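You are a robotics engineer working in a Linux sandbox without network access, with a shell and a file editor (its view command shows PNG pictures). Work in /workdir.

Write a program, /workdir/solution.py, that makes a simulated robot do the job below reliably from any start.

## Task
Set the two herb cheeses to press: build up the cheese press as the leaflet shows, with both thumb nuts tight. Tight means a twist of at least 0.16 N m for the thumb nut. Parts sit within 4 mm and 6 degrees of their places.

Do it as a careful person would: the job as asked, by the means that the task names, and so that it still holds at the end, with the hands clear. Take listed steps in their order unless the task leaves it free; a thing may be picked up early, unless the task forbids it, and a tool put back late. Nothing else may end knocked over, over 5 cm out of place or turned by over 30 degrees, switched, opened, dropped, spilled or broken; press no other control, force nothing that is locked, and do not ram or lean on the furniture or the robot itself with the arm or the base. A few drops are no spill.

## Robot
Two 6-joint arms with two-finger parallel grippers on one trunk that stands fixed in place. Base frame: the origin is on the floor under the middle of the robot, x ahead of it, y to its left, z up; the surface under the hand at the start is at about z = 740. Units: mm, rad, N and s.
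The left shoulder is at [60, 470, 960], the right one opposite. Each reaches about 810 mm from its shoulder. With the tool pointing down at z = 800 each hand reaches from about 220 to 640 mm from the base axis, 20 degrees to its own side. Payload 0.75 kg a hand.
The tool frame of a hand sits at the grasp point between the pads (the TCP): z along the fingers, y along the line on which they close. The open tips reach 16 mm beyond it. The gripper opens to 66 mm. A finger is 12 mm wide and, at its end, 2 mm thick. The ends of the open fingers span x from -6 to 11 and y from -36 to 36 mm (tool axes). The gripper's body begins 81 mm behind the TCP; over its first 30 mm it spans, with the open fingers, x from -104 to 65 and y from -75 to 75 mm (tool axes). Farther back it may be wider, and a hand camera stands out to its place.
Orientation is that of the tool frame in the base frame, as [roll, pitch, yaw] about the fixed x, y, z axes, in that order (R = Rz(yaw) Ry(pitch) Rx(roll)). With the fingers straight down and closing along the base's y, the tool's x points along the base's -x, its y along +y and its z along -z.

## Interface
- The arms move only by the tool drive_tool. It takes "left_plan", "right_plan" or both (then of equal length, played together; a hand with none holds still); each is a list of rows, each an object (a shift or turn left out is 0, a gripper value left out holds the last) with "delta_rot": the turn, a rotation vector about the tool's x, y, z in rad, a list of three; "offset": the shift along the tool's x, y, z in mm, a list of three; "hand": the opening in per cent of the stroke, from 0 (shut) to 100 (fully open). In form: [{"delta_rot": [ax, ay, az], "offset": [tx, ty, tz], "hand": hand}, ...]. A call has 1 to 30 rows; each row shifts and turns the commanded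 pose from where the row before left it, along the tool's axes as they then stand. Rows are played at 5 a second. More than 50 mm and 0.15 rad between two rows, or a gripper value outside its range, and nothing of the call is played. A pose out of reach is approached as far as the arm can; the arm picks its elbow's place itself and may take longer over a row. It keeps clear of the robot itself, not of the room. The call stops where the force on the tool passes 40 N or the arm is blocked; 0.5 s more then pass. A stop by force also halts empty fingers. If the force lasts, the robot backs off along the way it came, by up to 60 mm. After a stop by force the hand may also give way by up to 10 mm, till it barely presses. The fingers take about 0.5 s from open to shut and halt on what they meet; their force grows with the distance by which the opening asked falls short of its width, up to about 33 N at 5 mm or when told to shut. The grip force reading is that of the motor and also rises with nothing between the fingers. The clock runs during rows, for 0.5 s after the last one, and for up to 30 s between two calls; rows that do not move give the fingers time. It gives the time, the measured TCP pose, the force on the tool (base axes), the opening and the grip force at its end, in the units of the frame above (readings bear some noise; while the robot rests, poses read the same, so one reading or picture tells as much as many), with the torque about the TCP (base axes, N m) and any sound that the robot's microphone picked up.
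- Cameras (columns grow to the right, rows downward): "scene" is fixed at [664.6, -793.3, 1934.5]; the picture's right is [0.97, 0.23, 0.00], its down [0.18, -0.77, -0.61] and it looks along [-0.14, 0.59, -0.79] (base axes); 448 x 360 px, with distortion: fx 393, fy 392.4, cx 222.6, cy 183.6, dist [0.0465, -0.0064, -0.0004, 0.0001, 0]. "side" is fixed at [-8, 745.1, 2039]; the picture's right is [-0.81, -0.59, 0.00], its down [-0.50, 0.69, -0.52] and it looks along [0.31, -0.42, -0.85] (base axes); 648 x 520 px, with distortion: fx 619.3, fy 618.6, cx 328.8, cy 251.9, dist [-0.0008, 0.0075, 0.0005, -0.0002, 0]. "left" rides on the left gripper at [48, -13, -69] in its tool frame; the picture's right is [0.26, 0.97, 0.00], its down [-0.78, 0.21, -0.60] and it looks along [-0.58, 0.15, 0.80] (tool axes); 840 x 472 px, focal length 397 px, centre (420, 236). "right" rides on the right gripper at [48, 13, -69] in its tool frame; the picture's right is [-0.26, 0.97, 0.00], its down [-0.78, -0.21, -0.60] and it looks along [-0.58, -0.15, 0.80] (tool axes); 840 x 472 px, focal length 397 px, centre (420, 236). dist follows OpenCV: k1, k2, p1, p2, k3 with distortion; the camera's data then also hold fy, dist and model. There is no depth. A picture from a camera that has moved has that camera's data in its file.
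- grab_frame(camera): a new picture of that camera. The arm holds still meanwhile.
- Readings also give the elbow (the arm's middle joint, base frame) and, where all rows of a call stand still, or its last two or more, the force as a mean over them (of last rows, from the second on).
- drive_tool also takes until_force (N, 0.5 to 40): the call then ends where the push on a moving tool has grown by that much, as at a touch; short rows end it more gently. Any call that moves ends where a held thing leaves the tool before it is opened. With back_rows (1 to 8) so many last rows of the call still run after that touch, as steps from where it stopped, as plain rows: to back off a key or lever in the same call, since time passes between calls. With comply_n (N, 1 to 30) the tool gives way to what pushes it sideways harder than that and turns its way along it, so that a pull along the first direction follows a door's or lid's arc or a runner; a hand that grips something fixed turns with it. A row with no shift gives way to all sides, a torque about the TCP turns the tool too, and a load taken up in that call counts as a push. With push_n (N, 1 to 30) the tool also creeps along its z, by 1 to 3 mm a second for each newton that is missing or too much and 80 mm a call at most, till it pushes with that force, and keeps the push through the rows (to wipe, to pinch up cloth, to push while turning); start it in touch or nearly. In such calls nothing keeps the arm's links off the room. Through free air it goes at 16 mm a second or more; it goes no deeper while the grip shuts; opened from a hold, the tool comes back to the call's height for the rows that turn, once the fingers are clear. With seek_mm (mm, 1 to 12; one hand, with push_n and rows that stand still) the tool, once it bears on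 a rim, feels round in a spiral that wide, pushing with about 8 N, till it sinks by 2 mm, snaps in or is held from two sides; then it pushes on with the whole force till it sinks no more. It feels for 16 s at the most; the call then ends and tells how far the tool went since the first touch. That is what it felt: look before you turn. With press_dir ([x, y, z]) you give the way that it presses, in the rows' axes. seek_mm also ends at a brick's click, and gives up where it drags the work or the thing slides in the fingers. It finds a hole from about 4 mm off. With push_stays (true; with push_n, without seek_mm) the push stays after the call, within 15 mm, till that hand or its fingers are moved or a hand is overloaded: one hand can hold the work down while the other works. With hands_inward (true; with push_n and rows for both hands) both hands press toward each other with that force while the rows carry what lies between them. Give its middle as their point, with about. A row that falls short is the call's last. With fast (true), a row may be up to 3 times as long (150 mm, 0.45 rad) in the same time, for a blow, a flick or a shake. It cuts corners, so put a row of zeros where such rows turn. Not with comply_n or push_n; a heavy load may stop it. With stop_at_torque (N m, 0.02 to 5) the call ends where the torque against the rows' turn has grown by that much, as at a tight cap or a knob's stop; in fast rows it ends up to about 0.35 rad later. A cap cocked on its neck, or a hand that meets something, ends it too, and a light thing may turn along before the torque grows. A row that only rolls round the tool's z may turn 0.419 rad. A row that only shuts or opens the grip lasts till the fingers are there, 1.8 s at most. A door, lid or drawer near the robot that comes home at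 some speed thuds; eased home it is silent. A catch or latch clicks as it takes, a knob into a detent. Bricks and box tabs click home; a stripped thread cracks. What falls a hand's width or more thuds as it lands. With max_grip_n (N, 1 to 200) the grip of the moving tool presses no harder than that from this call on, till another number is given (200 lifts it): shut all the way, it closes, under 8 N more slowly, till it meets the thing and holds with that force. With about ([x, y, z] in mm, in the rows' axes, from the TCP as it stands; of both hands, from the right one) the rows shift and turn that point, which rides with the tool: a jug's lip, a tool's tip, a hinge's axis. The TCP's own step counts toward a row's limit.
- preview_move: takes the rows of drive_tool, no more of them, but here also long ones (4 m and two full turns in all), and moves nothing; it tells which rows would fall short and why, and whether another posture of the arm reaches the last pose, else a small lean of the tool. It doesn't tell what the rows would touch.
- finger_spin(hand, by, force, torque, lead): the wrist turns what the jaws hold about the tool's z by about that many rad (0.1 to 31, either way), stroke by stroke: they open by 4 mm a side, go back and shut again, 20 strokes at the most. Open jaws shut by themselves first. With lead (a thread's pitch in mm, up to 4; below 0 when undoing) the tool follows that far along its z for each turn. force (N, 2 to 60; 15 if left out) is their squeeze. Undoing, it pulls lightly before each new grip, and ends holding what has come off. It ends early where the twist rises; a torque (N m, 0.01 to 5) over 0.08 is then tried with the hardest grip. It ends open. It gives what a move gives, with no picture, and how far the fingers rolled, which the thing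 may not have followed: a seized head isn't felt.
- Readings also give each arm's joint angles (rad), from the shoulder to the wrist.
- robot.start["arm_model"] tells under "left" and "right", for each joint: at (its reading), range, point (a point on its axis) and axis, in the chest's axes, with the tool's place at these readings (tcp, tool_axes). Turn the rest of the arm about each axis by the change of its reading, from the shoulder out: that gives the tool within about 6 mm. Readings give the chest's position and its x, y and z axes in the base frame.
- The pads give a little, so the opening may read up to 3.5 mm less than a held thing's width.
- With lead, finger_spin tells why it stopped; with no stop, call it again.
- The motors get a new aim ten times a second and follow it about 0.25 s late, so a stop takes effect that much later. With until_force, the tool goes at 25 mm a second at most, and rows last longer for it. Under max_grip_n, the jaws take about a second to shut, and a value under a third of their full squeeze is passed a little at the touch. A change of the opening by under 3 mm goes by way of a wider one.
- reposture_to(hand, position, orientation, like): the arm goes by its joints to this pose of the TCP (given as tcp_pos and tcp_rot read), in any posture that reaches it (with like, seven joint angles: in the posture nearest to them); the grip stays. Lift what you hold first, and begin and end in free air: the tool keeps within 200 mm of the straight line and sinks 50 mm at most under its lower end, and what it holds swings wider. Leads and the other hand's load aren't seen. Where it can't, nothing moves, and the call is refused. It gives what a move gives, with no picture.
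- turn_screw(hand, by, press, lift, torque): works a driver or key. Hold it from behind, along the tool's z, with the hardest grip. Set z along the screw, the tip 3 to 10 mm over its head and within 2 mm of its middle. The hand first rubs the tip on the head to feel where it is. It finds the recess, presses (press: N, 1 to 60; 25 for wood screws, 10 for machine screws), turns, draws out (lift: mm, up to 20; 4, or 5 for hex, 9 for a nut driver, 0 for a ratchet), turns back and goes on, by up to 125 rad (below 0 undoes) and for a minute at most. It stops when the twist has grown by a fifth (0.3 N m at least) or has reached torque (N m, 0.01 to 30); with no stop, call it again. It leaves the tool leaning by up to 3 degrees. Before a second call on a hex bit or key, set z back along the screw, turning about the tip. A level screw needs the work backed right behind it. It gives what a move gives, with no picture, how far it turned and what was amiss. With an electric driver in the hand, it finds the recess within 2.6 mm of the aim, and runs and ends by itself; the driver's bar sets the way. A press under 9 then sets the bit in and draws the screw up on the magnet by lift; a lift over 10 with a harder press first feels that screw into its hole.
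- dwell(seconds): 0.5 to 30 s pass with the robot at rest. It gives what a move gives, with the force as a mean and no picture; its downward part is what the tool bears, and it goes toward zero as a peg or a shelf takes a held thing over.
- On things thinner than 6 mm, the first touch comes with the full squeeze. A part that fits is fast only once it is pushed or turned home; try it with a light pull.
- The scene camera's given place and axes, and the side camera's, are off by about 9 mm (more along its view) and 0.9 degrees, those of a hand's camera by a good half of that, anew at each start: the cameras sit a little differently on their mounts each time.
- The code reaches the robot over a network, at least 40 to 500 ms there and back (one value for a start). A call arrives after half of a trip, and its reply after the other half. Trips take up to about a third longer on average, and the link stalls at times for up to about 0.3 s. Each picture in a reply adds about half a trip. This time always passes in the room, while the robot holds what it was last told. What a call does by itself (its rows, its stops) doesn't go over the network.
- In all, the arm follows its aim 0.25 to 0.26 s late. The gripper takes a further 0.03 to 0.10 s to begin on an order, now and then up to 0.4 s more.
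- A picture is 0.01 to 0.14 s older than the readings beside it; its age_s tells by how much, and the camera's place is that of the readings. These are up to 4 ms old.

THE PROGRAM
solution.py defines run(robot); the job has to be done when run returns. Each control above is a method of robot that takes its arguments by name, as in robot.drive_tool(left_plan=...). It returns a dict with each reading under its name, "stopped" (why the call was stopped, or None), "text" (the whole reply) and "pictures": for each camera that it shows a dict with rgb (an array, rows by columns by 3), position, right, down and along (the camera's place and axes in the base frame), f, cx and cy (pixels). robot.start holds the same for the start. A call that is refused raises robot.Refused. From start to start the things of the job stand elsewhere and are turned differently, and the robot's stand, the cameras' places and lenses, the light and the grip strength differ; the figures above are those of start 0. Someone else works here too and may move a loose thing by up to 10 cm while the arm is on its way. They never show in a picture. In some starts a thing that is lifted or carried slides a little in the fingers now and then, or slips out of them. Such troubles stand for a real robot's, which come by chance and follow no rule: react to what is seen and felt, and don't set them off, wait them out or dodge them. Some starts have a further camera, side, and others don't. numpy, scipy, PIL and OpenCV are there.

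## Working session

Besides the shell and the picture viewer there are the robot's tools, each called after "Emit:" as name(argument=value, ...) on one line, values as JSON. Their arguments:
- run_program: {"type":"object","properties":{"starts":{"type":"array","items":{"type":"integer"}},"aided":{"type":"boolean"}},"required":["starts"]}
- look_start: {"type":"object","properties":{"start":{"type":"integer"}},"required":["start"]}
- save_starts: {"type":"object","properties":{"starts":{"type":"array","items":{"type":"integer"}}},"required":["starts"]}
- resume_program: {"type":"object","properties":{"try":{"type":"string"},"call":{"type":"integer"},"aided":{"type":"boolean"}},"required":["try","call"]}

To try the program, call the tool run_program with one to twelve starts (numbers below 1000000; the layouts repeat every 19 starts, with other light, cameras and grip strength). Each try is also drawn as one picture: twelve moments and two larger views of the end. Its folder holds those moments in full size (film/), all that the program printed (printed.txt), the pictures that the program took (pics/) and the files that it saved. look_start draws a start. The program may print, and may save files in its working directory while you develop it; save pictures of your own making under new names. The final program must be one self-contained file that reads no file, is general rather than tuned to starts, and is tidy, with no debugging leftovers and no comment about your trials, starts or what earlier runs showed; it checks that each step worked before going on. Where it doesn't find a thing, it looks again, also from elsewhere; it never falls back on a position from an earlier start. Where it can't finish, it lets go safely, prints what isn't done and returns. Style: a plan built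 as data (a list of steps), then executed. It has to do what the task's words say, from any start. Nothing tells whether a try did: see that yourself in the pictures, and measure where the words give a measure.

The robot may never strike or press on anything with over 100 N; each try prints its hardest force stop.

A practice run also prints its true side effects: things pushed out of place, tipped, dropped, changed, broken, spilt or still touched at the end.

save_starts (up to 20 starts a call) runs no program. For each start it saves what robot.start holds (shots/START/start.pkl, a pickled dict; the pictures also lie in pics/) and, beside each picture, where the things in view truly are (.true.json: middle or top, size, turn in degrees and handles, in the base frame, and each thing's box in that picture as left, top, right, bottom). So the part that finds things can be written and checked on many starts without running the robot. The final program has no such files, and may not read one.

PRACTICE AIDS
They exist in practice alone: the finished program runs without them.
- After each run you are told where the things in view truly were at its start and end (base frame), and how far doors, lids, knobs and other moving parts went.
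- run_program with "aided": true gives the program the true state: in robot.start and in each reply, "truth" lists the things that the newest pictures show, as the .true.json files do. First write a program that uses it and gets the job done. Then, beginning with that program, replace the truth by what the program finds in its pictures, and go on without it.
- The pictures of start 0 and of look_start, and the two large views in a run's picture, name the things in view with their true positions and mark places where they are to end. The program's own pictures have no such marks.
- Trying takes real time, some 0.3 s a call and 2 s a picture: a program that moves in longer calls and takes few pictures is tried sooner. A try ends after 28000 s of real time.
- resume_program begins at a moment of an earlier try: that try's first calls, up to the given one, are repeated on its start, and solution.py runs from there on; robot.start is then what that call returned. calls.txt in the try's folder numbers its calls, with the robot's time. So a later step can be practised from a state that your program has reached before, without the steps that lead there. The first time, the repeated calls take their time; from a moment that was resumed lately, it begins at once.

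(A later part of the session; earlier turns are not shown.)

```bash
cd /workdir/dev; cat src/f_arm*; sed -n 1,260p src/g_job.py
```

```text
# ---------------------------------------------------------------------------- driving an arm

FRICTION = np.array([5, 11, 5.5, 8, 2.5, 5]) / 1000  # how far a turning joint trails its aim
TOUCH = 4.0  # N of upward force, beyond that in free air, that tell of a contact


class Arm(Chain):
    """An arm on the robot. `aim` is the commanded posture; the soft joints trail it."""
    PLAY = np.array([1, 0, 0, 0, 0, 1], bool)  # joints that trail by friction alone, without a load

    def __init__(self, robot, side):
        super().__init__(side)
        self.robot, self.parked, self.adrift = robot, False, True
        self.sag = self.free_lag = self.droop = np.zeros(6)
        self.transfer = None
        self.read(robot.start)
        self.aim = self.joints_at_look = self.joints

    def read(self, reply):
        turn = Rotation.from_euler("xyz", reply[f"{self.side}_tcp_rot"]).as_rotvec()
        self.joints = backward(self.side, frame(reply[f"{self.side}_tcp_pos"], turn))
        self.opening = reply[f"{self.side}_opening"]
        self.twist = reply[f"{self.side}_ft_torque"][2]
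        self.posture = list(reply[f"{self.side}_joint angles"])
        self.force = np.array(reply[f"{self.side}_ft_force"])

    def send(self, rows, **options):
        """Play rows, and tell whether they ended at the torque that was asked for."""
        for first in range(0, len(rows), 30):
            reply = self.robot.drive_tool(**{f"{self.side}_plan": rows[first:first + 30]}, **options)
            self.read(reply)
            if reply["stopped"] or "out of reach" in reply["text"]:
                self.aim, self.adrift = self.joints, True
                if "torque grew" in str(reply["stopped"]):
                    return True
                raise Setback(f"the {self.side} arm stopped short ({reply['stopped'] or 'out of reach'})")
        return False

    def rows_to(self, aims, pace=40.0, swing=0.145):
        """The rows that take the aim through these postures."""
        rows = []
        for aim in aims:
            aim = np.maximum(aim, (-9, -9, 0.3, -9, -9, -9))
            step = inv(forward(self.side, self.aim)) @ forward(self.side, aim)
            turn = turn_of(step)
            count = 1 + int(max(norm(step[:3, 3]) / pace, norm(turn) / swing))
            rows += [{"offset": (frame(turn=-turn * done / count)[:3, :3] @ step[:3, 3] / count).tolist(),
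                      "delta_rot": (turn / count).tolist()} for done in range(count)]
            self.aim = aim
        return rows

    def anchor(self):
        """Rows only shift the aim, which drifts and is reset by stops; this sets it outright, in free air."""
        pose = forward(self.side, self.aim)
        self.read(self.robot.reposture_to(hand=self.side, position=pose[:3, 3].tolist(),
                                          orientation=Rotation.from_matrix(pose[:3, :3]).as_euler("xyz").tolist(),
                                          like=self.posture))
        self.adrift = False

    def follow(self, poses, opening=None):
        rows = self.rows_to([self.joints_for(pose) + self.sag for pose in poses])
        self.send(rows + ([] if opening is None else [jaws(opening)]))

    def learn_sag(self):
        self.sag = self.sag + np.where(self.PLAY, 0, 0.3 * (self.aim - self.joints - self.sag))

    def open_to(self, opening):
        self.send([jaws(opening), {}])

    def shut(self, force):
        self.send([jaws(0), {}], max_grip_n=force)

    def grips(self, width):
        return max(width - 4.5, 0.8) < self.opening < width + 4.5

    def nudge(self, motion):
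        """A short move of the aim. A joint that is stuck in its play gets the push that frees it."""
        aim = self.joints_for(motion @ self.pose_at(self.aim))
        sense = np.sign(aim - self.aim) * (self.PLAY & (abs(aim - self.aim) > 0.0007))
        self.send(self.rows_to([aim + sense * np.maximum(0, 0.004 - sense * (self.aim - self.joints))], pace=12))

    def steer(self, goal, point, step, band):
        """Go down by a step, and correct what is more than the band off the goal's line. Smaller
        errors are left alone, since every correction sets the joints' friction off anew."""
        pose, axes = self.pose(), spin(self.joints[0])[:3, :3]
        gap, turn = (apply(goal, point) - apply(pose, point)) @ axes, turn_of(goal @ inv(pose)) @ axes
        shift = axes @ (gap * (abs(gap) > band) * (0.8, 1, 0)) - step * UP
        self.nudge(frame(shift) @ about(apply(pose, point), axes @ (0.7 * turn * (abs(turn) > 0.008))))

    def lower(self, goal, probes, gate, slack, beyond=0.0, feel=False):
        """Go straight down to the goal, or beyond it, till something is met; return how far above it
        the tool ends. At the gate's height, first get the probes (points that ride with the tool)
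        within slack of their line. With feel, try to jiggle past what is met."""
        free, lined_up, met = [], False, np.inf
        for _ in range(60):
            gaps = apply(self.pose(), probes) - apply(goal, probes)
            height, astray = gaps[:, 2].mean(), norm(gaps[:, :2], axis=1).max()
            trace("lower", height=height, astray=astray, force=self.force)  #dbg
            if not lined_up:
                free.append(np.clip(self.force[2], -0.3, 2))
                self.free_lag = self.aim - self.joints
                if height < gate + 1.5:
                    lined_up, slack = astray < slack or height < gate - 2.5, slack * 1.1
            if height < 0.6 - beyond:
                break
            if self.force[2] - np.median(free) > TOUCH:
                if not feel or height < 2.5 or height > met - 1.5:
                    break
                met = height
                self.jiggle()
                continue
            if lined_up:
                step = min(np.clip(0.6 * min(height, gate - 4 - height), 3.5, 12), height + beyond + 0.5)
            else:
                step = np.clip(0.6 * (height - gate), 1.5, 30)
            self.steer(goal, probes.mean(0), step, 0.5 if not lined_up else 1 if height > gate - 9 else 2)
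        return height

    def jiggle(self):
        """Bear down lightly and rock the wrist's joints, so that a part slips off an edge that it has caught on."""
        relaxed = self.joints + np.where(self.PLAY, 0, self.free_lag)
        middle = self.joints_for(rise(-3) @ self.pose_at(relaxed))
        rolls, pitches = np.array([(1, 0), (-1, 0), (0, 1), (0, -1), (1, 1), (-1, -1), (1, -1), (-1, 1), (0, 0)]).T
        roll = 0.019 / max(np.sin(middle[4]), 0.5)
        rocks = np.outer(rolls, (0, 0, 0, roll, 0, -roll * np.cos(middle[4]))) + np.outer(pitches, (0, 0, 0, 0, 0.013, 0))
        self.send(self.rows_to(middle + np.repeat(rocks, 2, 0)))
        trace("jiggle", force=self.force)  #dbg

    def relax(self):
        """Take back the push with which the tool bears on something."""
        self.send(self.rows_to([self.joints + np.where(self.PLAY, 0, self.free_lag)]))

    def lift(self, height):
        """Go straight up after going down, allowing for the joints' friction to reverse."""
        was, lag = self.pose(), np.where(self.PLAY, 0, self.free_lag)
        wanted = [self.joints_for(within_reach(self, rise(part) @ was, 2)) for part in np.linspace(0, height, 5)[1:]]
        lag = lag + 2 * FRICTION * (0, 1, 1, 0, 1, 0) * np.tanh((wanted[1] - self.joints) / 0.008)
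        self.send(self.rows_to([joints + lag for joints in wanted]))
        trace("lift", moved=(self.pose() - was)[:3, 3] @ spin(self.joints[0])[:3, :3], flip=1e3 * (self.aim - self.joints - self.free_lag), way=1e3 * (wanted[1] - self.joints_for(was)))  #dbg

    def learn_droop(self):
        """After going down: the joints' lag without the part that is due to friction."""
        came = np.tanh((self.joints - self.joints_for(rise(12) @ self.pose())) / 0.004)
        self.droop = np.where(self.PLAY, 0, self.aim - self.joints - FRICTION * came)

    def sweep(self, poses, swing=0.145, **options):
        """Follow a smooth path closely, leading each joint by its friction."""
        wanted = np.array([self.joints_for(pose) for pose in poses])
        leads = FRICTION * np.tanh(np.diff(wanted, axis=0) / 0.004)
        return self.send(self.rows_to(wanted[1:] + self.droop + leads, swing=swing), **options)

    def sweep_to(self, poses):
        """Follow a path with open fingers, and bring the pads to within a few millimetres of its end."""
        self.sweep(poses)
        for _ in range(4):
            if norm(apply(self.pose(), PAD) - apply(poses[-1], PAD)) < 2.8:
                return
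            lack = 0.7 * (self.joints_for(poses[-1]) - self.joints)
            self.droop = self.droop + 0.7 * lack
            self.send(self.rows_to([self.aim + lack]))
        raise Setback(f"the {self.side} hand does not settle around the nut")

    def wring(self, centre, enough):
        """Turn clockwise by small steps till the twist reads enough or the pads slip off; return the reading."""
        start = apply(self.pose(), PAD)
        for _ in range(14):
            self.nudge(about(centre, -2 * DEG * UP))
            trace("wring", twist=self.twist, slid=apply(self.pose(), PAD) - start)  #dbg
            if self.twist > enough or norm(apply(self.pose(), PAD) - start) > 4:
                break
        return self.twist

    def picture(self):
        picture = Picture(self.robot.grab_frame(camera=self.side)["pictures"][self.side]["rgb"],
                          self.joints, self.opening, self.tint)
        self.tint = picture.tint
        return picture


def jaws(opening):
    """A row that only sets the gripper."""
    return {"hand": float(np.clip(opening / 0.66, 0, 100))}


# ---------------------------------------------------------------------------- the job

# Views of the table from an arm: its swing towards the middle, the tool's distance from the shoulder
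# and its height, and the hand's turn and tilt in degrees.
VIEWS = [(-8, 290, 1080, 0, -15), (14, 290, 1080, 0, -15), (36, 290, 1080, 0, -15), (58, 330, 1080, 0, -15),
         (40, 400, 1010, 0, 15), (20, 450, 1020, 75, 0), (35, 430, 1020, -85, 10), (5, 400, 1010, 0, 15)]
PARKED = (-10, 260, 1040, 0, 0)

# How far a part may be from where it is thought to be, as shifts and turns.
YIELDED = np.array([0.1, 0.1, 0.1, 0.4 * DEG, 0.2 * DEG, 0.3 * DEG])  # for each degree of the hand's slant
JOSTLED = np.array([0.6, 0.6, 0, 0, 0, 0.3 * DEG])

TIPS = corners((3,), (-30, 30), (16,))
PITCH, NUT_HOME, NUT_GAPE = 1.25, 171.0, 50
TIGHT = 0.16 + 0.07  # N m beyond the free-running twist: what is asked, and a margin for the reading
ATTEMPTS, REPEATS = 12, 5  # tries at a step in all, and with the same setback
DETOUR = 5.0  # the cost of setting a part down on its way


def view_pose(arm, swing, distance, height, turn, tilt):
    inward = 1 if arm.side == "right" else -1
    spot = SHOULDERS[arm.side] * (1, 1, 0) + apply(spin(inward * swing * DEG), (distance, 0, height))
    return frame(spot) @ pointing(inward * (swing + turn) * DEG, tilt * DEG)


def engaged(thing, seat, leeway):
    """Whether a held part is far enough into its seat to be let go."""
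    error = inv(turned_like(thing.kind, seat, thing.pose())) @ thing.pose()
    return norm(error[:2, 3]) < 3.5 and error[2, 3] < leeway and norm(turn_of(error)) < 8 * DEG


def in_place(thing, seat):
    return gap_to(thing, seat) < 4.5


class Job:
    def __init__(self, robot):
        self.arms = [Arm(robot, side) for side in SHOULDERS]
        self.world, self.clutter = World(self.arms), Clutter()
        self.parts, self.last_seen, self.tried = {}, {}, []

    # ------------------------------------------------------------------------ moving and looking

    def terrain(self, *without, besides=()):
        if not self.parts:
            return Terrain([], np.full(MAP_SHAPE, ROD_TOP, np.float32))
        things = [thing for thing in self.world.things if thing not in without and thing.parent not in self.arms]
        return Terrain([*things, *besides], self.clutter.heights())

    def held_by(self, arm):
        return next((thing for thing in self.world.things if thing.parent is arm), None)

    def travel(self, arm, goal, opening=None):
        """Move one arm to a pose, with the other one out of the way."""
        for other in self.arms:
            if other is not arm and not other.parked:
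                self.park(other)
        self.move(arm, goal, opening)

    def move(self, arm, goal, opening=None):
        thing = self.held_by(arm)
        load = np.zeros((0, 3)) if thing is None else apply(
            thing.local, np.vstack([skin(prism.vertices, 12) for prism in thing.prisms]))
        arm.parked = False
        if arm.adrift:
            arm.follow([within_reach(arm, rise(50) @ arm.pose())])
            arm.anchor()
        arm.follow(route(arm, goal, self.terrain(), load), opening)
        arm.learn_sag()

    def park(self, arm):
        self.move(arm, view_pose(arm, *PARKED))
        arm.parked = True

    def look(self, arm, widest=12, looseness=0):
        picture = arm.picture()
        picture.mask_fingers(arm.mount)
        before_look(self, arm, picture, widest)  #dbg
        if looseness:
            self.world.follow_slide(arm, picture, self.held_by(arm), looseness)
        self.world.observe(arm, picture, widest)
        self.clutter.add(self.world, arm.camera(), picture)
        show(self, arm, picture)  #dbg
        return arm, picture

    def inspect(self, spot, distance, count, last=None, slope=0.0):
        """Look at a spot from several sides, other than that from which an arm has looked last."""
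        views = []
        for arm, pose in itertools.islice(vantages(self.arms, spot, distance, self.terrain(), last, slope), count):
            self.travel(arm, pose, 66)
            views.append(self.look(arm))
        return views

    def survey(self):
        """Look over the table with both hands, calibrate the arms and find the parts."""
        self.parts.clear()
        self.world.forget()
        views = []
        for arm in self.arms:
            for view in VIEWS:
                self.travel(arm, view_pose(arm, *view), 66)
                views.append((arm, arm.picture()))
            pictures = [picture for _, picture in views[-len(VIEWS):]]
            arm.mount = find_mount(pictures, MOUNTS[arm.side])
            for picture in pictures:
                picture.mask_fingers(arm.mount)
        postures = [arm.joints for arm in self.arms]
        align_roughly(views)
        for arm, picture in reversed(views):
            self.world.observe(arm, picture)
        self.world.covariance *= 9
        for arm, picture in views:
            self.world.observe(arm, picture)
            self.clutter.add(self.world, arm.camera(), picture)
            show(self, arm, picture)  #dbg
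        for arm, joints in zip(self.arms, postures):
            arm.joints = joints
        if not self.world.loose("base"):
            raise Setback("the press's base was not found")
        base = self.parts["base"] = self.world.loose("base")[0]
        base.pinned = True
        self.inspect(base.pose()[:3, 3] + 40 * UP, 320, 3)
        for name, kind in KINDS.items():
            for thing in self.world.loose(name)[:kind.count]:
                thing.sure = True
        return True

    def press_seen(self):
        """Whether the last picture agrees with where the press is thought to stand."""
        sighting = pooled([part.sighting for part in self.parts.values()])
        return sighting.share < 0.15 or sighting.sharp > 0.33

    def find_press(self):
        """Look at the press from above, and enter it anew if it has been moved."""
        base = self.parts["base"]
        for arm, pose in itertools.islice(vantages(self.arms, base.pose()[:3, 3], 430, self.terrain()), 5):
            self.travel(arm, pose, 66)
            self.world.doubt(base, 4 * JOSTLED)
            _, picture = self.look(arm, 26)
            if base.seen() and self.press_seen():
                return
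            unexplained = self.world.unexplained(arm.camera(), picture, [])
            for _, found, kind in self.world.discover(arm.camera(), *unexplained):
                if kind == "base":
                    for other in self.world.things[:]:
                        if other.parent is None and not other.pinned and base.prisms[0].distance(
                                apply(inv(found), other.pose()[:3, 3])) < 5:
                            self.world.drop(other)
                    self.world.put(base, turned_like(kind, found, base.pose()), ON_TABLE)
                    self.world.fit(arm, picture, 26)
        raise Setback("the press was not found again")

    def examine(self, kind, spot, hints):
        """Look at a spot from several sides for a missing part, which may lie any way up."""
        return self.world.locate(kind, self.inspect(spot, 320, 3, slope=30 * DEG), hints)

    def leads(self, kind, hints):
        """Spots worth examining for a missing part: first the obvious ones, then what shows from afar."""
        yield from [thing.middle() for thing in self.world.loose(kind) if not thing.sure]
        yield from [self.last_seen.pop(kind)] if kind in self.last_seen else []
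        yield from [hint[:3, 3] for hint in hints]
        for arm, view in itertools.product(self.arms, VIEWS):
            self.travel(arm, view_pose(arm, *view), 66)
            guesses = self.world.guesses(kind, self.look(arm)[1])
            yield from [apply(pose, KINDS[kind].prisms[0].middle) for score, pose in guesses if score > 0.72]

    def gather(self, kind, hints=()):
        """The parts of a kind that are still to be fitted; look about till all are accounted for."""
        wanted = KINDS[kind].count - sum(part.kind == kind for part in self.parts.values())
        leads, examined = self.leads(kind, hints), []
        while len(things := [thing for thing in self.world.loose(kind) if thing.sure]) < wanted:
            spot = next(leads, None)
            if spot is None:
                raise Setback(f"a {kind} is nowhere to be seen")
            if all(norm((spot - other)[:2]) > 45 for other in examined):
                examined.append(spot)
                found = self.examine(kind, spot, hints)
                if found and norm((found.middle() - spot)[:2]) > 70:
                    found = self.examine(kind, found.middle(), hints)
                trace("examined", spot=spot, found=found and found.middle(), axis=found and found.pose()[:3, 2])  #dbg
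                if found:
                    found.sure, found.evidence = True, 2.0
                    self.world.put(found, found.pose(), 2 * SEATED, pivot=found.middle())
        return things

    def lose(self, thing):
        """Strike a part off, and note where to look for it."""
        self.last_seen[thing.kind] = np.r_[thing.middle()[:2], TABLE + 10]
        if thing in self.world.things:
            self.world.drop(thing)

    # ------------------------------------------------------------------------ picking and placing

    def relay(self, thing, starts, ends, goal, terrain):
        """The cost of the easiest way to the goal by way of a place on the table, and its first transfer.
        A part that is laid on its side there may yet be stood up on another place."""
        if not (starts and ends):
            return np.inf, None
        kind, relays = thing.kind, []
        standing = dict.fromkeys(ways_for(self.arms, kind), Hold(2 * DETOUR, np.eye(4), SQUARE))
        for place in free_places(kind, tipped(thing.pose()), terrain, self.clutter, goal[:3, 3]):
            onward = {**standing, **ends} if tipped(place) else ends
            first = transfer_between(starts, holds(starts, kind, place, PICK_HOVER, terrain), place)
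            second = first and transfer_between(holds(onward, kind, place, PICK_HOVER, terrain), onward, goal)
            if second:
                relays.append((first.cost + second.cost + DETOUR, first))
            if len(relays) == 8:
                break
        return min(relays, key=lambda relay: relay[0], default=(np.inf, None))

    def pick_ups(self, thing, ways, terrain):
        """The holds on a loose part, with a surcharge on ways like those that have not worked."""
        starts = holds(ways, thing.kind, thing.pose(), PICK_HOVER, terrain, SLANTS.get(thing.kind, ()))
        return {way: hold._replace(cost=hold.cost + 2 * sum(
            way.arm is other.arm and abs(way.tilt - other.tilt) < 15 * DEG for other in self.tried))
            for way, hold in starts.items()}

    def plan(self, things, goal, hover):
        """How to take one of these parts, which one, and whether it goes straight to the goal.
        A part that lies on the press is in the way, and so comes first."""
        base, kind, plans = self.parts["base"], things[0].kind, []
        things = [thing for thing in things if base.prisms[0].distance(
            apply(inv(base.pose()), thing.middle()) * (1, 1, 0)) < 15] or things
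        ways = ways_for(self.arms, kind, any(tipped(thing.pose()) for thing in things))
        ends = holds(ways, kind, goal, hover, self.terrain(things[0]))
        for thing in things:
            terrain = self.terrain(thing)
            starts = self.pick_ups(thing, ways, terrain)
            self.dbg = ends, starts  #dbg
            transfer = transfer_between({way: hold for way, hold in starts.items() if not hold.slant[0]}, ends, goal)
            plans.append((transfer.cost if transfer else np.inf, transfer, thing, True))
            if min(plan[0] for plan in plans) > 3 * DETOUR:
                plans.append((*self.relay(thing, starts, ends, goal, terrain), thing, False))
        cost, *plan = min(plans, key=lambda plan: plan[0])
        if cost == np.inf:
            self.lose(things[0])
            raise Setback(f"no arm can bring the {kind} to its place")
        return plan

    def confirm(self, arm, thing):
        """Look whether a loose part is still where it was."""
        before = thing.pose()
        self.world.doubt(thing, (2, 2, 0, 0, 0, 1 * DEG))
        self.look(arm, 26)
        trace("hover", sighting=thing.sighting, moved=(thing.pose() - before)[:3, 3])  #dbg
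        if not (thing in self.world.things and thing.seen()):
            self.lose(thing)
            raise Setback(f"the {thing.kind} is not where it was")
        if norm((thing.pose() - before)[:3, 3]) > 10:
            thing.sure = False
            raise Setback(f"the {thing.kind} has been moved")

    def take(self, thing, transfer):
        arm, grip, planned = transfer.arm, transfer.grip, thing.pose()
        tips = TIPS * (1, grip.width / 60, 1)
        top = apply(planned, thing.vertices())[:, 2].max()
        gate = top - apply(planned @ transfer.approach, tips)[:, 2].min() + 6
```

```bash
cd /workdir/dev; sed -n 260,600p src/g_job.py
```

```text
        def target():
            return turned_like(thing.kind, thing.pose(), planned) @ transfer.approach

        self.travel(arm, rise(PICK_HOVER) @ target(), 66)
        arm.anchor()
        self.confirm(arm, thing)
        arm.open_to(roomy_gape(grip.width, target(), self.terrain(thing)))
        arm.lower(rise(gate + 4) @ target(), tips, 0, 2)
        self.confirm(arm, thing)
        self.tried.append(transfer)
        short = arm.lower(target(), tips, gate, 1, 1.5 if transfer.slant[0] else 0)
        trace("down", short=short)  #dbg
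        if short < 3:
            arm.shut(12 if thing.kind == "cheese" else 200)
            trace("shut", opening=arm.opening)  #dbg
            if arm.grips(grip.width):
                aside = apply(inv(arm.pose()) @ target(), FINGERTIP)[1]
                held = frame(-aside * arm.pose()[:3, 1]) @ target() @ inv(transfer.grasp)
                self.world.put(thing, held, IN_FINGERS * 0.3 + YIELDED * norm(transfer.slant), arm, FINGERTIP)
                arm.transfer = transfer
                return arm.lift(25)
        arm.open_to(gape(grip.width))
        arm.lift(40)
        self.lose(thing)
        raise Setback(f"the fingers missed the {thing.kind}")

    def check_hold(self, arm, thing, looseness):
        """Look at the part in the fingers, which may have slid."""
        if not arm.grips(arm.transfer.grip.width):
            raise Setback(f"the {thing.kind} has left the fingers")
        self.look(arm, 36, looseness)
        trace("held", sighting=thing.sighting, at=thing.local[:3, 3], axis=thing.local[:3, 2],  #dbg
              press=pooled([part.sighting for part in self.parts.values()]))  #dbg

    def stance(self, arm, thing, pose, hover, model):
        """The easiest pose of the tool that gives the held part this pose, preferably like the model; or None."""
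        tools = pose @ symmetries(thing.kind, pose) @ inv(thing.local)
        cost, number = easiest(arm, tools, hover, gape(arm.transfer.grip.width), self.terrain(),
                               3 * norm((tools - model)[:, :3, :3], axis=(1, 2)))
        return tools[number] if cost < np.inf else None

    def bring(self, arm, thing, seat, model, entry, slack, beyond):
        """Lower the held part into its seat, a function that gives its pose as it is known at the time.
        The tool keeps the heading of the model pose."""
        def tool_pose():
            return turned_like(thing.kind, seat(), model @ thing.local) @ inv(thing.local)

        leeway = 6 if entry > 14 else 3
        for _ in range(4):
            self.travel(arm, rise(entry + 35) @ tool_pose())
            self.check_hold(arm, thing, 1)
            if norm(turn_of(inv(model) @ tool_pose())) > 8 * DEG:
                model = self.stance(arm, thing, seat(), entry + 35, model)
                if model is None:
                    raise Setback(f"the {thing.kind} has turned too far in the fingers")
                continue
            if not self.press_seen():
                raise Setback("the press is not where it was")
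            probes = apply(thing.local, thing.prisms[0].rim[::8] * 0.85)
            arm.lower(rise(entry + 9) @ tool_pose(), probes, 0, 2)
            self.check_hold(arm, thing, 0.3)
            short = arm.lower(tool_pose(), probes, entry + 5, slack, beyond, feel=True)
            self.check_hold(arm, thing, 0.4)
            for _ in range(2):
                if leeway < short < entry - 6:
                    arm.lift(6)
                    short = arm.lower(tool_pose(), probes, short + 3, slack, beyond, feel=True)
                    self.check_hold(arm, thing, 0.4)
            trace("placed", short=short, error=(inv(seat()) @ thing.pose())[:3, 3], tilt=tilt_of(thing.pose()) / DEG)  #dbg
            if engaged(thing, seat(), leeway):
                return
            arm.lift(15)
            self.world.doubt(self.parts["base"], 3 * JOSTLED)
        raise Setback(f"the {thing.kind} does not go into its place")

    def let_go(self, arm, thing, rest, parent):
        """Open the fingers and draw back; the part is taken to come to rest in the given pose."""
        arm.relax()
        arm.open_to(roomy_gape(arm.transfer.grip.width, arm.pose(), self.terrain()))
        self.world.put(thing, rest, SEATED, parent)
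        arm.lift(30)
        self.move(arm, within_reach(arm, rise(45) @ arm.pose()), 66)

    def set_down(self, arm, thing, tool):
        """Lower the held part on to the table, where it would rest if the tool had this pose."""
        self.travel(arm, rise(35) @ tool)
        self.check_hold(arm, thing, 1)
        level = self.stance(arm, thing, tool @ inv(arm.transfer.grasp), 35, tool)
        if level is not None:
            tool = level
        tool = rise(-height_of(thing.kind, tool @ thing.local)) @ tool
        self.travel(arm, rise(25) @ tool)
        short = arm.lower(tool, TIPS, 10, 3, 3)
        trace("set", short=short, level=level is not None)  #dbg
        self.let_go(arm, thing, settled(thing.kind, thing.pose()), None)
        self.world.doubt(thing, SHIFTED / 3)
        self.look(arm, 26)

    def appraise(self, thing, views, start):
        """How well a part suits some pictures, starting from the state before they were taken in."""
        state = self.world.snapshot()
        self.world.restore(start)
        self.world.review(views, thing, 12)
        self.world.restore(state)
        return thing.sighting

    def check_seat(self, arm, thing, seat, entry):
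        """Look at a fitted part from several sides. It counts as seated unless it is not there, or a
        pose outside of its place suits the pictures clearly better."""
        start, spot = self.world.snapshot(), thing.middle()
        views = [self.look(arm), *self.inspect(spot, 260, 1, arm)]
        hoped = self.appraise(thing, views, start)
        trace("seat", sighting=hoped, error=(inv(seat()) @ thing.pose())[:3, 3])  #dbg
        if hoped.sharp > 0.64 and in_place(thing, seat()):
            return
        views += self.inspect(spot, 260, 2, views[-1][0], 30 * DEG)
        hoped, state = self.appraise(thing, views, start), self.world.snapshot()
        self.world.drop(thing)
        rival = None if thing.kind == "cheese" else self.world.locate(thing.kind, views, [seat(), seat() @ rise(entry)])
        self.world.restore(state)
        trace("doubt", hoped=hoped, rival=rival and rival.sighting, error=rival and (inv(seat()) @ rival.pose())[:3, 3])  #dbg
        if rival and not in_place(rival, seat()) and norm(rival.middle() - spot) < 80 and (
                rival.sighting.sharp > hoped.sharp + 0.1 and rival.sighting.tally > hoped.tally):
            self.world.put(thing, rival.pose(), SEATED)
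            raise Setback(f"the {thing.kind} sits askew")
        if hoped.share > 0.2 and (hoped.coloured < 0.5 or hoped.sharp < 0.25):
            self.lose(thing)
            raise Setback(f"the {thing.kind} did not stay in the press")

    def fit(self, kind, name, support, place, entry, slack, drop):
        """Put a part at a place on its support, and tell whether it is there yet. The part begins to
        engage at `entry` above the pose in which it is let go, lined up to within `slack`, and then
        slides down by `drop`."""
        def seat():
            return self.parts[support].pose() @ frame(place)

        things = self.gather(kind, [seat()])
        thing = next((thing for thing in things if in_place(thing, seat())), None)
        if thing:
            self.world.put(thing, thing.pose(), SEATED, self.parts["base"])
        else:
            transfer, thing, direct = self.plan(things, seat() @ rise(drop), entry + 35)
            trace("plan", arm=transfer.arm.side, cost=transfer.cost, direct=direct, tilt=transfer.tilt / DEG,  #dbg
                  slant=transfer.slant, at=thing.pose()[:3, 3], lie=tilt_of(thing.pose()) / DEG)  #dbg
            arm, tool = transfer.arm, transfer.goal @ transfer.grasp
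            self.take(thing, transfer)
            if not direct:
                self.set_down(arm, thing, tool)
                return False
            self.world.doubt(self.parts[support], JOSTLED)
            self.bring(arm, thing, lambda: seat() @ rise(drop), tool, entry, slack, 0 if drop else 3)
            near = inv(seat()) @ thing.pose()
            self.let_go(arm, thing, seat() @ frame(near[:3, 3] * (1, 1, 0), UP * bearing(near[:2, 0])), self.parts["base"])
            if kind == "cheese":
                thing.prisms = SUNK_CHEESE
            self.check_seat(arm, thing, seat, entry)
        self.parts[name] = thing
        self.tried.clear()
        return True

    def make_room(self):
        """Move a part that the finished press would hem in to a freer place; tell whether none is left."""
        press = Thing("base")
        press.prisms, press.local = FINISHED_PRESS, self.parts["base"].pose()
        for thing in [thing for kind in ("spring", "washer", "nut") for thing in self.gather(kind)]:
            ways, later = ways_for(self.arms, thing.kind), self.terrain(thing, besides=[press])
            if not any(hold.cost < 18 for hold in holds(ways, thing.kind, thing.pose(), PICK_HOVER, later).values()):
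                goal, starts = press.pose() @ rise(ROD_TOP), self.pick_ups(thing, ways, self.terrain(thing))
                cost, transfer = self.relay(thing, starts, holds(ways, thing.kind, goal, 0, later), goal, later)
                if cost < 30:
                    self.take(thing, transfer)
                    self.set_down(transfer.arm, thing, transfer.goal @ transfer.grasp)
                    return False
        return True

    # ------------------------------------------------------------------------ screwing

    def straddle(self, arm, nut, grasps):
        """Look at a nut and lower the open fingers around it, midway in the stroke; return the stroke's poses."""
        self.travel(arm, within_reach(arm, rise(45) @ frame(nut.pose()[:3, 3]) @ grasps[len(grasps) // 2]), 66)
        arm.anchor()
        self.world.doubt(self.parts["base"], JOSTLED)
        self.world.doubt(nut, (0, 0, 1.5, 0, 0, 10 * DEG))
        self.look(arm, 18)
        trace("nut", sighting=nut.sighting, at=nut.local[:3, 3])  #dbg
        if nut.sighting.coloured < 0.5:
            raise Setback("the nut is not seen on its rod")
        tools = frame(nut.pose()[:3, 3]) @ grasps
        arm.open_to(NUT_GAPE)
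        if arm.lower(tools[len(tools) // 2], TIPS * (1, 0.5, 1), 18, 1.5) > 3:
            raise Setback("the fingers do not get around the nut")
        arm.learn_droop()
        return tools

    def grip_nut(self, arm):
        arm.shut(200)
        if not arm.grips(GRIPS["nut"][0].width):
            raise Setback("the fingers missed the nut")

    def run_down(self, arm, nut, tools, twists):
        """Screw a nut down by about one and a half turns, and tell whether it has come to a stop.
        The twists that are read while it runs free are added to the list."""
        angle = (len(tools) - 1) * STROKE_STEP
        sink, back = PITCH * angle / (2 * np.pi), tools[len(tools) // 2::-1]
        pressed = np.array([rise(-depth) for depth in np.linspace(1.5, 1.5 + sink, len(tools))])
        for _ in range(1 + int(8 / angle)):
            arm.sweep_to(back)
            self.grip_nut(arm)
            nearly_home = nut.local[2, 3] - sink < NUT_HOME + 1.8
            stopped = arm.sweep(pressed @ tools, 0.05 if nearly_home else 0.145, stop_at_torque=0.14)
            trace("stroke", stopped=stopped, twist=arm.twist, force=arm.force, off=apply(arm.pose(), PAD) - apply(nut.pose(), KNOB))  #dbg
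            if not stopped:
                twists.append(arm.twist)
                nut.local = nut.local @ rise(-sink) @ spin(-angle)
            arm.open_to(NUT_GAPE)
            if stopped:
                break
            tools = rise(-sink) @ tools
            back = tools[::-1]
        return stopped

    def tighten(self, name):
        """Run a nut down to its washer, then twist it till the wrist's torque shows that it is tight."""
        nut, twists, stopped = self.parts[name], [], False
        on_rod = [part for part in self.parts.values() if norm((part.pose() - nut.pose())[:2, 3]) < 6]
        arm, grasps = longest_stroke(self.arms, frame(nut.pose()[:3, 3]), self.terrain(*on_rod))
        trace("arc", arm=arm.side, n=len(grasps), tilt=180 - tilt_of(grasps[0]) / DEG)  #dbg
        for _ in range(9):
            tools = self.straddle(arm, nut, grasps)
            if not stopped or nut.local[2, 3] > NUT_HOME + 2.5:
                stopped = self.run_down(arm, nut, tools, twists)
                continue
            enough = np.median([0.1, *twists]) + TIGHT
            arm.sweep_to(tools[len(tools) // 2:max(len(tools) // 2 - 3, 0):-1])
            self.grip_nut(arm)
            twist, stopped = arm.wring(nut.pose()[:3, 3], enough), False
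            arm.open_to(NUT_GAPE)
            if twist > enough:
                print(f"The {name} is tight: {twist - enough + TIGHT:.2f} N m beyond its free run.")
                return True
        raise Setback(f"the {name} does not get tight")

    # ------------------------------------------------------------------------ setbacks

    def resting_place(self, arm, thing):
        """A pose of the tool in which the held part rests on a free spot nearby."""
        terrain, choices = self.terrain(), []
        for place in free_places(thing.kind, thing.kind in FALLS, terrain, self.clutter, thing.pose()[:3, 3]):
            tools = place @ symmetries(thing.kind, place) @ arm.transfer.grasp
            cost, number = easiest(arm, tools, PICK_HOVER, gape(arm.transfer.grip.width), terrain)
            if cost < np.inf:
                choices.append((cost + 0.3 * len(choices), tools[number]))
            if len(choices) == 10:
                break
        if not choices:
            raise Setback(f"there is no spot on which to set the {thing.kind} down")
        return min(choices, key=lambda choice: choice[0])[1]

    def free_hands(self):
        """Set a part that is still held down on a free spot, and strike off one that has been lost."""
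        for arm in self.arms:
            thing = self.held_by(arm)
            if thing is None:
                if arm.opening < 36:
                    arm.open_to(round(arm.opening) + 14)
            elif not arm.grips(arm.transfer.grip.width):
                self.lose(thing)
            else:
                self.set_down(arm, thing, self.resting_place(arm, thing))

    def recover(self):
        self.free_hands()
        if self.parts and not self.press_seen():
            self.find_press()

    def clear_away(self):
        self.free_hands()
        for arm in self.arms:
            if not arm.parked:
                self.park(arm)
        return True


Step = namedtuple("Step", "title action details")


def fit(name, support, place, entry, slack, drop=0):
    return Step(f"fit the {name}", Job.fit, (name.split()[-1], name, support, place, entry, slack, drop))


def on_rod(name, side, height, slack, drop=0):
    return fit(name, "base", (side * ROD_X, 0, height), ROD_TOP - height - drop, slack, drop)


PAIR = (("first", -1), ("second", 1))
PLAN = [
    Step("find the parts", Job.survey, ()),
    fit("tray", "base", (0, 0, 13), 12, 0.8),
    fit("grid", "tray", (0, 0, 4), 18, 0.8),
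    *[fit(f"{which} mould", "grid", (side * RING_X, 0, 5), 7, 0.7) for which, side in PAIR],
    *[fit(f"{which} cheese", f"{which} mould", (0, 0, 4), 23, 0.8, drop=33) for which, _ in PAIR],
    *[fit(f"{which} follower", f"{which} mould", (0, 0, 50), 10, 0.6) for which, _ in PAIR],
    Step("make room for the last parts", Job.make_room, ()),
    on_rod("bar", 0, 112, 0.7),
    *[on_rod(f"{which} spring", side, 128, 0.6, drop=2) for which, side in PAIR],
    *[on_rod(f"{which} washer", side, 164, 0.6, drop=2) for which, side in PAIR],
    *[on_rod(f"{which} nut", side, 178, 0.5) for which, side in PAIR],
    *[Step(f"tighten the {which} nut", Job.tighten, (f"{which} nut",)) for which, _ in PAIR],
]


def persevere(job, step):
    """Try a step till it has worked, clearing up after each setback; tell whether it has."""
    setbacks, upset = [], False
    for _ in range(ATTEMPTS):
        try:
            if upset:
                job.recover()
            upset = False
            if step.action(job, *step.details):
                return True
        except Exception as setback:
            print(f"Setback while trying to {step.title}: {setback}")
            failed(setback)  #dbg
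            setbacks.append(str(setback))
            upset = True
            if setbacks.count(setbacks[-1]) == REPEATS:
                break
    return False


def run(robot):
    job, to_do = Job(robot), list(PLAN)
    job, to_do = resume(job, to_do)  #dbg
    while to_do and persevere(job, to_do[0]):
        to_do.pop(0)
        checkpoint(job, to_do)  #dbg
    if not persevere(job, Step("clear the hands", Job.clear_away, ())):
        print("The hands could not be cleared.")
    print("Not done: " + "; ".join(step.title for step in to_do) if to_do else "The cheeses are set to press.")
```

```bash
cd /workdir/dev; cat wrap.py main_sol.py use.sh build.py edit.py dbg.py; cat loc.py rl.py; ls /workdir/runs | tail -20
```

```text
# development wrapper: counts calls, saves checkpoints and overlays, prints traces
import os,sys,pickle,time,traceback
os.environ['OMP_NUM_THREADS']='1'
import numpy as np,cv2
import sol
from dbg import upgrade
from dbg import overlay
BUDGET=1700;MAXT=4200
class Proxy:
    def __init__(s,robot,n=0): s.__dict__.update(robot=robot,n=n,start=robot.start,Refused=robot.Refused,last=robot.start,limit=n+BUDGET,t0=time.time(),truth=None,gauge=np.zeros(3))
    def __getattr__(s,k):
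        f=getattr(s.robot,k)
        def g(**kw):
            if s.n>s.limit or time.time()>s.t0+MAXT: raise KeyboardInterrupt('budget')
            s.n+=1;r=f(**kw)
            if 't' in r: s.last=r
            if k=='grab_frame': s.truth=r.get('truth')
            if k=='grab_frame': cv2.imwrite('raw_%04d.png'%s.n,r['pictures'][kw['camera']]['rgb'][...,::-1],[16,1])
            if r.get('stopped'): trace('STOPPED',why=r['stopped'][:90])
            for l in r.get('text','').split('\n'):
                if 'sound' in l or 'heard' in l: trace('SOUND',l=l[:100])
            return r
        return g
P=None;LOG=None;SHOWN=0
QUIET={'lower','turn','hover','held'}
def fmt(v):
    if isinstance(v,(float,np.floating)): return '%.2f'%v
    if isinstance(v,np.ndarray): return '['+' '.join('%.2f'%x for x in v.ravel())+']'
    if isinstance(v,tuple): return '('+' '.join(fmt(x) for x in v)+')'
    return str(v)
def trace(tag,**kw):
    line='%d %s '%(P.n,tag)+' '.join('%s=%s'%(k,fmt(v)) for k,v in kw.items())
    LOG.write(line+'\n');LOG.flush()
    if tag not in QUIET and VERBOSE: print(line)
def dump(job,name):
    for a in job.arms: a.robot=None
    pickle.dump((P.n,job),open(name,'wb'))
    for a in job.arms: a.robot=P
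def middle(t):
    V=np.vstack([p.vertices for p in t.prisms]);m=(V.min(0)+V.max(0))/2
    return sol.apply(t.pose(),m)
def truth(job,arm):
    T=P.truth if isinstance(P.truth,list) else P.truth['things']
    pickle.dump(T,open('tr_%04d.pkl'%P.n,'wb'))
    def near(t):
        c=[x for x in T if x['name'].split()[-1]==t.kind]
        return min(c,key=lambda x:np.linalg.norm(x['centre']-middle(t))) if c else None
    b=job.parts['base'];tb=near(b)
    if tb: P.gauge=tb['centre']-middle(b)
    t=job.held_by(arm);x=t and near(t)
    if x:
        yaw=(x['yaw']-np.degrees(sol.bearing(t.pose()[:2,0]))+90)%180-90 if sol.KINDS[t.kind].turns else 0
        trace('truth',kind=t.kind,err=x['centre']-middle(t)-P.gauge,yaw=float(yaw),tilt=(float(x.get('tilt',0)),float(np.degrees(sol.tilt_of(t.pose())))),inhand=sol.apply(np.linalg.inv(arm.pose()),x['centre']-P.gauge),base=bool(tb))
def show(job,arm,pic):
    global SHOWN
    SHOWN+=1
    try:
        if P.truth and job.parts: truth(job,arm)
    except Exception: traceback.print_exc(file=LOG)
    cv2.imwrite('ov_%04d_%03d.jpg'%(P.n,SHOWN),overlay(job.world,arm,pic),[1,85])
def before_look(job,arm,pic,widest):
    c,job.clutter=job.clutter,None
    job.dbg=(arm.side,pic.joints,pic.opening,pic.tint,widest)
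    dump(job,'look_%04d.pkl'%P.n);job.clutter=c
def checkpoint(job,todo):
    dump(job,'ck_%04d.pkl'%P.n);trace('step',name=todo[0].title if todo else 'end',t=P.last['t'],cpu=time.process_time(),wall=time.time()-P.t0)
def failed(e):
    trace('SETBACK',why=str(e))
    if not isinstance(e,sol.Setback): traceback.print_exc(file=LOG);traceback.print_exc(file=sys.stdout,limit=-2)
VERBOSE=False;JOB=None
def setup(robot,ck=None):
    global P,LOG
    LOG=open('trace.txt','w')
    n,old=pickle.load(open(ck,'rb')) if ck else (0,None)
    P=Proxy(robot,n)
    def resume(job,todo):
        global JOB
        JOB=job=old or job
        if old:
            for a in job.arms: a.robot=P;a.droop=np.zeros(6)
            upgrade(job)
            todo=[s for s in todo[1:] if s.title.replace('fit the ','') not in job.parts]
        return job,todo
    sol.failed=failed
    sol.trace,sol.show,sol.checkpoint,sol.before_look,sol.resume=trace,show,checkpoint,before_look,resume
    return P
def inject(robot,chance,only=None,tip=0.5):
    """development only: let parts fall on their way, to exercise the recovery"""
    rng=np.random.default_rng(int(abs(robot.start['left_tcp_pos'][0])*10+abs(robot.start['right_tcp_pos'][1])*1000))
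    bring=sol.Job.bring;done=set()
    def wrapped(job,arm,thing,seat,model,entry,*a):
        key=len(job.parts)
        if key in done or (only and thing.kind not in only) or rng.random()>chance:
            done.add(key);return bring(job,arm,thing,seat,model,entry,*a)
        done.add(key)
        load=sol.apply(thing.local,np.vstack([sol.skin(p.vertices,12) for p in thing.prisms]))
        if thing.kind in sol.FALLS and rng.random()<tip:
            place=next(p for p in sol.free_places(thing.kind,False,job.terrain(),job.clutter,(thing.middle()+seat()[:3,3])/2+rng.normal(0,30,3)) if np.linalg.norm((p[:3,3]-sol.SHOULDERS[arm.side])[:2])<560)
            for _ in range(200):
                tool=sol.frame(place[:3,3]+(0,0,75))@sol.pointing(rng.uniform(0,6.3),(arm.transfer.tilt-np.radians(58)) if arm.transfer.tilt>0 else arm.transfer.tilt+np.radians(62))
                if sol.strain(arm,tool)<8 and sol.crowding(arm,tool,66,job.terrain())<4: break
            else: tool=arm.pose()
            job.travel(arm,tool);arm.open_to(66)
        else:
            rows=arm.rows_to([arm.joints_for(p)+arm.sag for p in sol.route(arm,sol.rise(entry+35)@model,job.terrain(),load)])
            k=max(3,int(len(rows)*rng.uniform(.25,.8)));rows=rows[:k];rows[-3]['hand']=100;arm.send(rows)
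        arm.shut(200);arm.aim,arm.adrift=arm.joints,True
        raise sol.Setback('INJECTED drop of the '+thing.kind)
    sol.Job.bring=wrapped
import sys
sys.path.insert(0,'/workdir/dev')
import wrap,sol,traceback
RESUME=None
def run(robot):
    P=wrap.setup(robot,RESUME)
    #EXTRA
    try: sol.run(P)
    except BaseException:
        traceback.print_exc(file=sys.stdout);wrap.dump(wrap.JOB,'fail.pkl')
#!/bin/bash
# use.sh [run call] : build, and set the checkpoint from which solution.py resumes
cd /workdir/dev; python build.py
if [ -n "$1" ]; then d=$(ls -d /workdir/runs/$1*|head -1); sed "s#^RESUME=None#RESUME='$d/ck_$(printf %04d $2).pkl'#" main_sol.py > ../solution.py; else cp main_sol.py ../solution.py; fi
python -c "import sol"
import glob,re,sys
src=''.join(open(f).read() for f in sorted(glob.glob('/workdir/dev/src/*.py')))
open('/workdir/dev/sol.py','w').write(src)
def sub(p,*pairs):
    p='/workdir/dev/src/'+p+'.py'*(p[-3:]!='.py') if '/' not in p else p
    s=open(p).read()
    for a,b in pairs:
        assert s.count(a)==1,(p,a,s.count(a))
        s=s.replace(a,b)
    open(p,'w').write(s)
def between(p,a,b,new):
    p='/workdir/dev/src/'+p+'.py'*(p[-3:]!='.py') if '/' not in p else p
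    s=open(p).read();assert s.count(a)==1,(a,s.count(a))
    i=s.index(a);j=s.index(b,i+1) if b else len(s)
    open(p,'w').write(s[:i]+new+s[j:])
import numpy as np,cv2,pickle,glob,re,time
import sol
from sol import *
from sheet import sheet
Sighting.__new__.__defaults__=(0,)
Transfer.__new__.__defaults__=(0,)
np.set_printoptions(precision=2,suppress=True,linewidth=170)
PAL=np.array([(90,160,90),(255,255,255),(40,40,40),(0,0,255),(80,150,220),(255,0,0),(128,0,128)],np.uint8)
def joints(r,h):
    M=np.eye(4);M[:3,:3]=Rotation.from_euler('xyz',r[h+'_tcp_rot']).as_matrix();M[:3,3]=r[h+'_tcp_pos'];return backward(h,M)
def overlay(w,arm,pic,sc=1):
    im=cv2.resize(pic.image[...,::-1].astype(np.uint8),None,fx=sc,fy=sc,interpolation=cv2.INTER_CUBIC)
    cam=arm.camera()
    for t,o in w.outlines(cam,pic).items():
        U=pixels_of(apply(inv(cam)@t.pose(),o[0]))
        for u in U: cv2.circle(im,tuple(((u+.5)*sc).astype(int).tolist()),1,(255,0,255),-1)
        cv2.putText(im,'%s %.1f %.1f %.1f %.1f'%(t.kind[:3],*t.sighting[:4]),tuple((U.mean(0)*sc).astype(int).tolist()),0,.45,(0,0,160),1)
    return im
def truthpose(t):
    return frame((*t['centre'][:2],t['foot_top_z'][0]),(0,0,t['yaw']*DEG))
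def upgrade(job):
    if not hasattr(job,'tried'):
        job.tried,job.last_seen=[],{}
        for t in job.world.things: t.sure=t.parent is not None or t in job.world.loose(t.kind)[:KINDS[t.kind].count]
    for t in job.world.things: t.prisms=SUNK_CHEESE if t.kind=='cheese' and isinstance(t.parent,Thing) else KINDS[t.kind].prisms;t.pinned=getattr(t,'pinned',t.kind=='base')
# loc.py run kind calls... : locate a missing part in recorded looks
from rl import *
import sys
from wrap import fmt
r,kind,calls=sys.argv[1],sys.argv[2],list(map(int,sys.argv[3:]))
job,arm,pic,w=load(r,calls[0])
known=set(job.world.things)
views=[]
for n in calls:
    j,a,p,w=load(r,n);a=[x for x in job.arms if x.side==a.side][0]
    job.world.observe(a,p);views.append((a,p))
    for t in job.world.things[:]:
        if t not in known and KINDS[t.kind].colour==KINDS[kind].colour: print('dropping',t.kind,t.pose()[:3,3]);job.world.drop(t)
    f=rundir(r)+'/tr_%04d.pkl'%n
    if os.path.exists(f): print([(x['name'],x['centre'],x['yaw'],x.get('tilt')) for x in pickle.load(open(f,'rb')) if x['name'].split()[-1]==kind])
sol.trace=lambda tag,**k:print(tag,' '.join('%s=%s'%(a,fmt(b)) for a,b in k.items()))
t=time.process_time()
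res=job.world.locate(kind,views,[job.parts['base'].pose()@rise(13)] if kind=='tray' else [])
print('time',time.process_time()-t)
if res:
    job.world.put(res,res.pose(),SEATED);print(res.middle(),res.pose()[:3,2],bearing(res.pose()[:2,0])/DEG)
ims=[]
for a,p in views:
    a.joints=p.joints;job.world.fit(a,p,5);ims.append(overlay(job.world,a,p))
while len(ims)%2: ims.append(ims[0]*0)
cv2.imwrite('/workdir/view/a.png',np.vstack([np.hstack(ims[i:i+2]) for i in range(0,len(ims),2)]))
# replay a look offline: rl.py run call -> returns job, arm, picture
from dbg import *
import os
def rundir(r): return glob.glob('/workdir/runs/%03d_start*'%int(r))[0] if str(r).isdigit() else glob.glob('/workdir/runs/%s'%r)[0]
def load(r,n):
    d=rundir(r);n=int(n)
    _,job=pickle.load(open(d+'/look_%04d.pkl'%n,'rb'))
    upgrade(job)
    side,q,op,tint,widest=job.dbg
    arm=[a for a in job.arms if a.side==side][0]
    rgb=cv2.imread(d+'/raw_%04d.png'%n)[...,::-1]
    pic=Picture(rgb,q,op,tint);pic.mask_fingers(arm.mount)
    return job,arm,pic,widest
sol.trace=lambda *a,**k:None
032_start2
032_start20
032_start3
032_start4
032_start6
032_start7
032_start9
033_start6
034_start21
034_start22
034_start23
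034_start24
034_start25
034_start26
034_start27
034_start28
034_start29
034_start30
034_start31
034_start32
```

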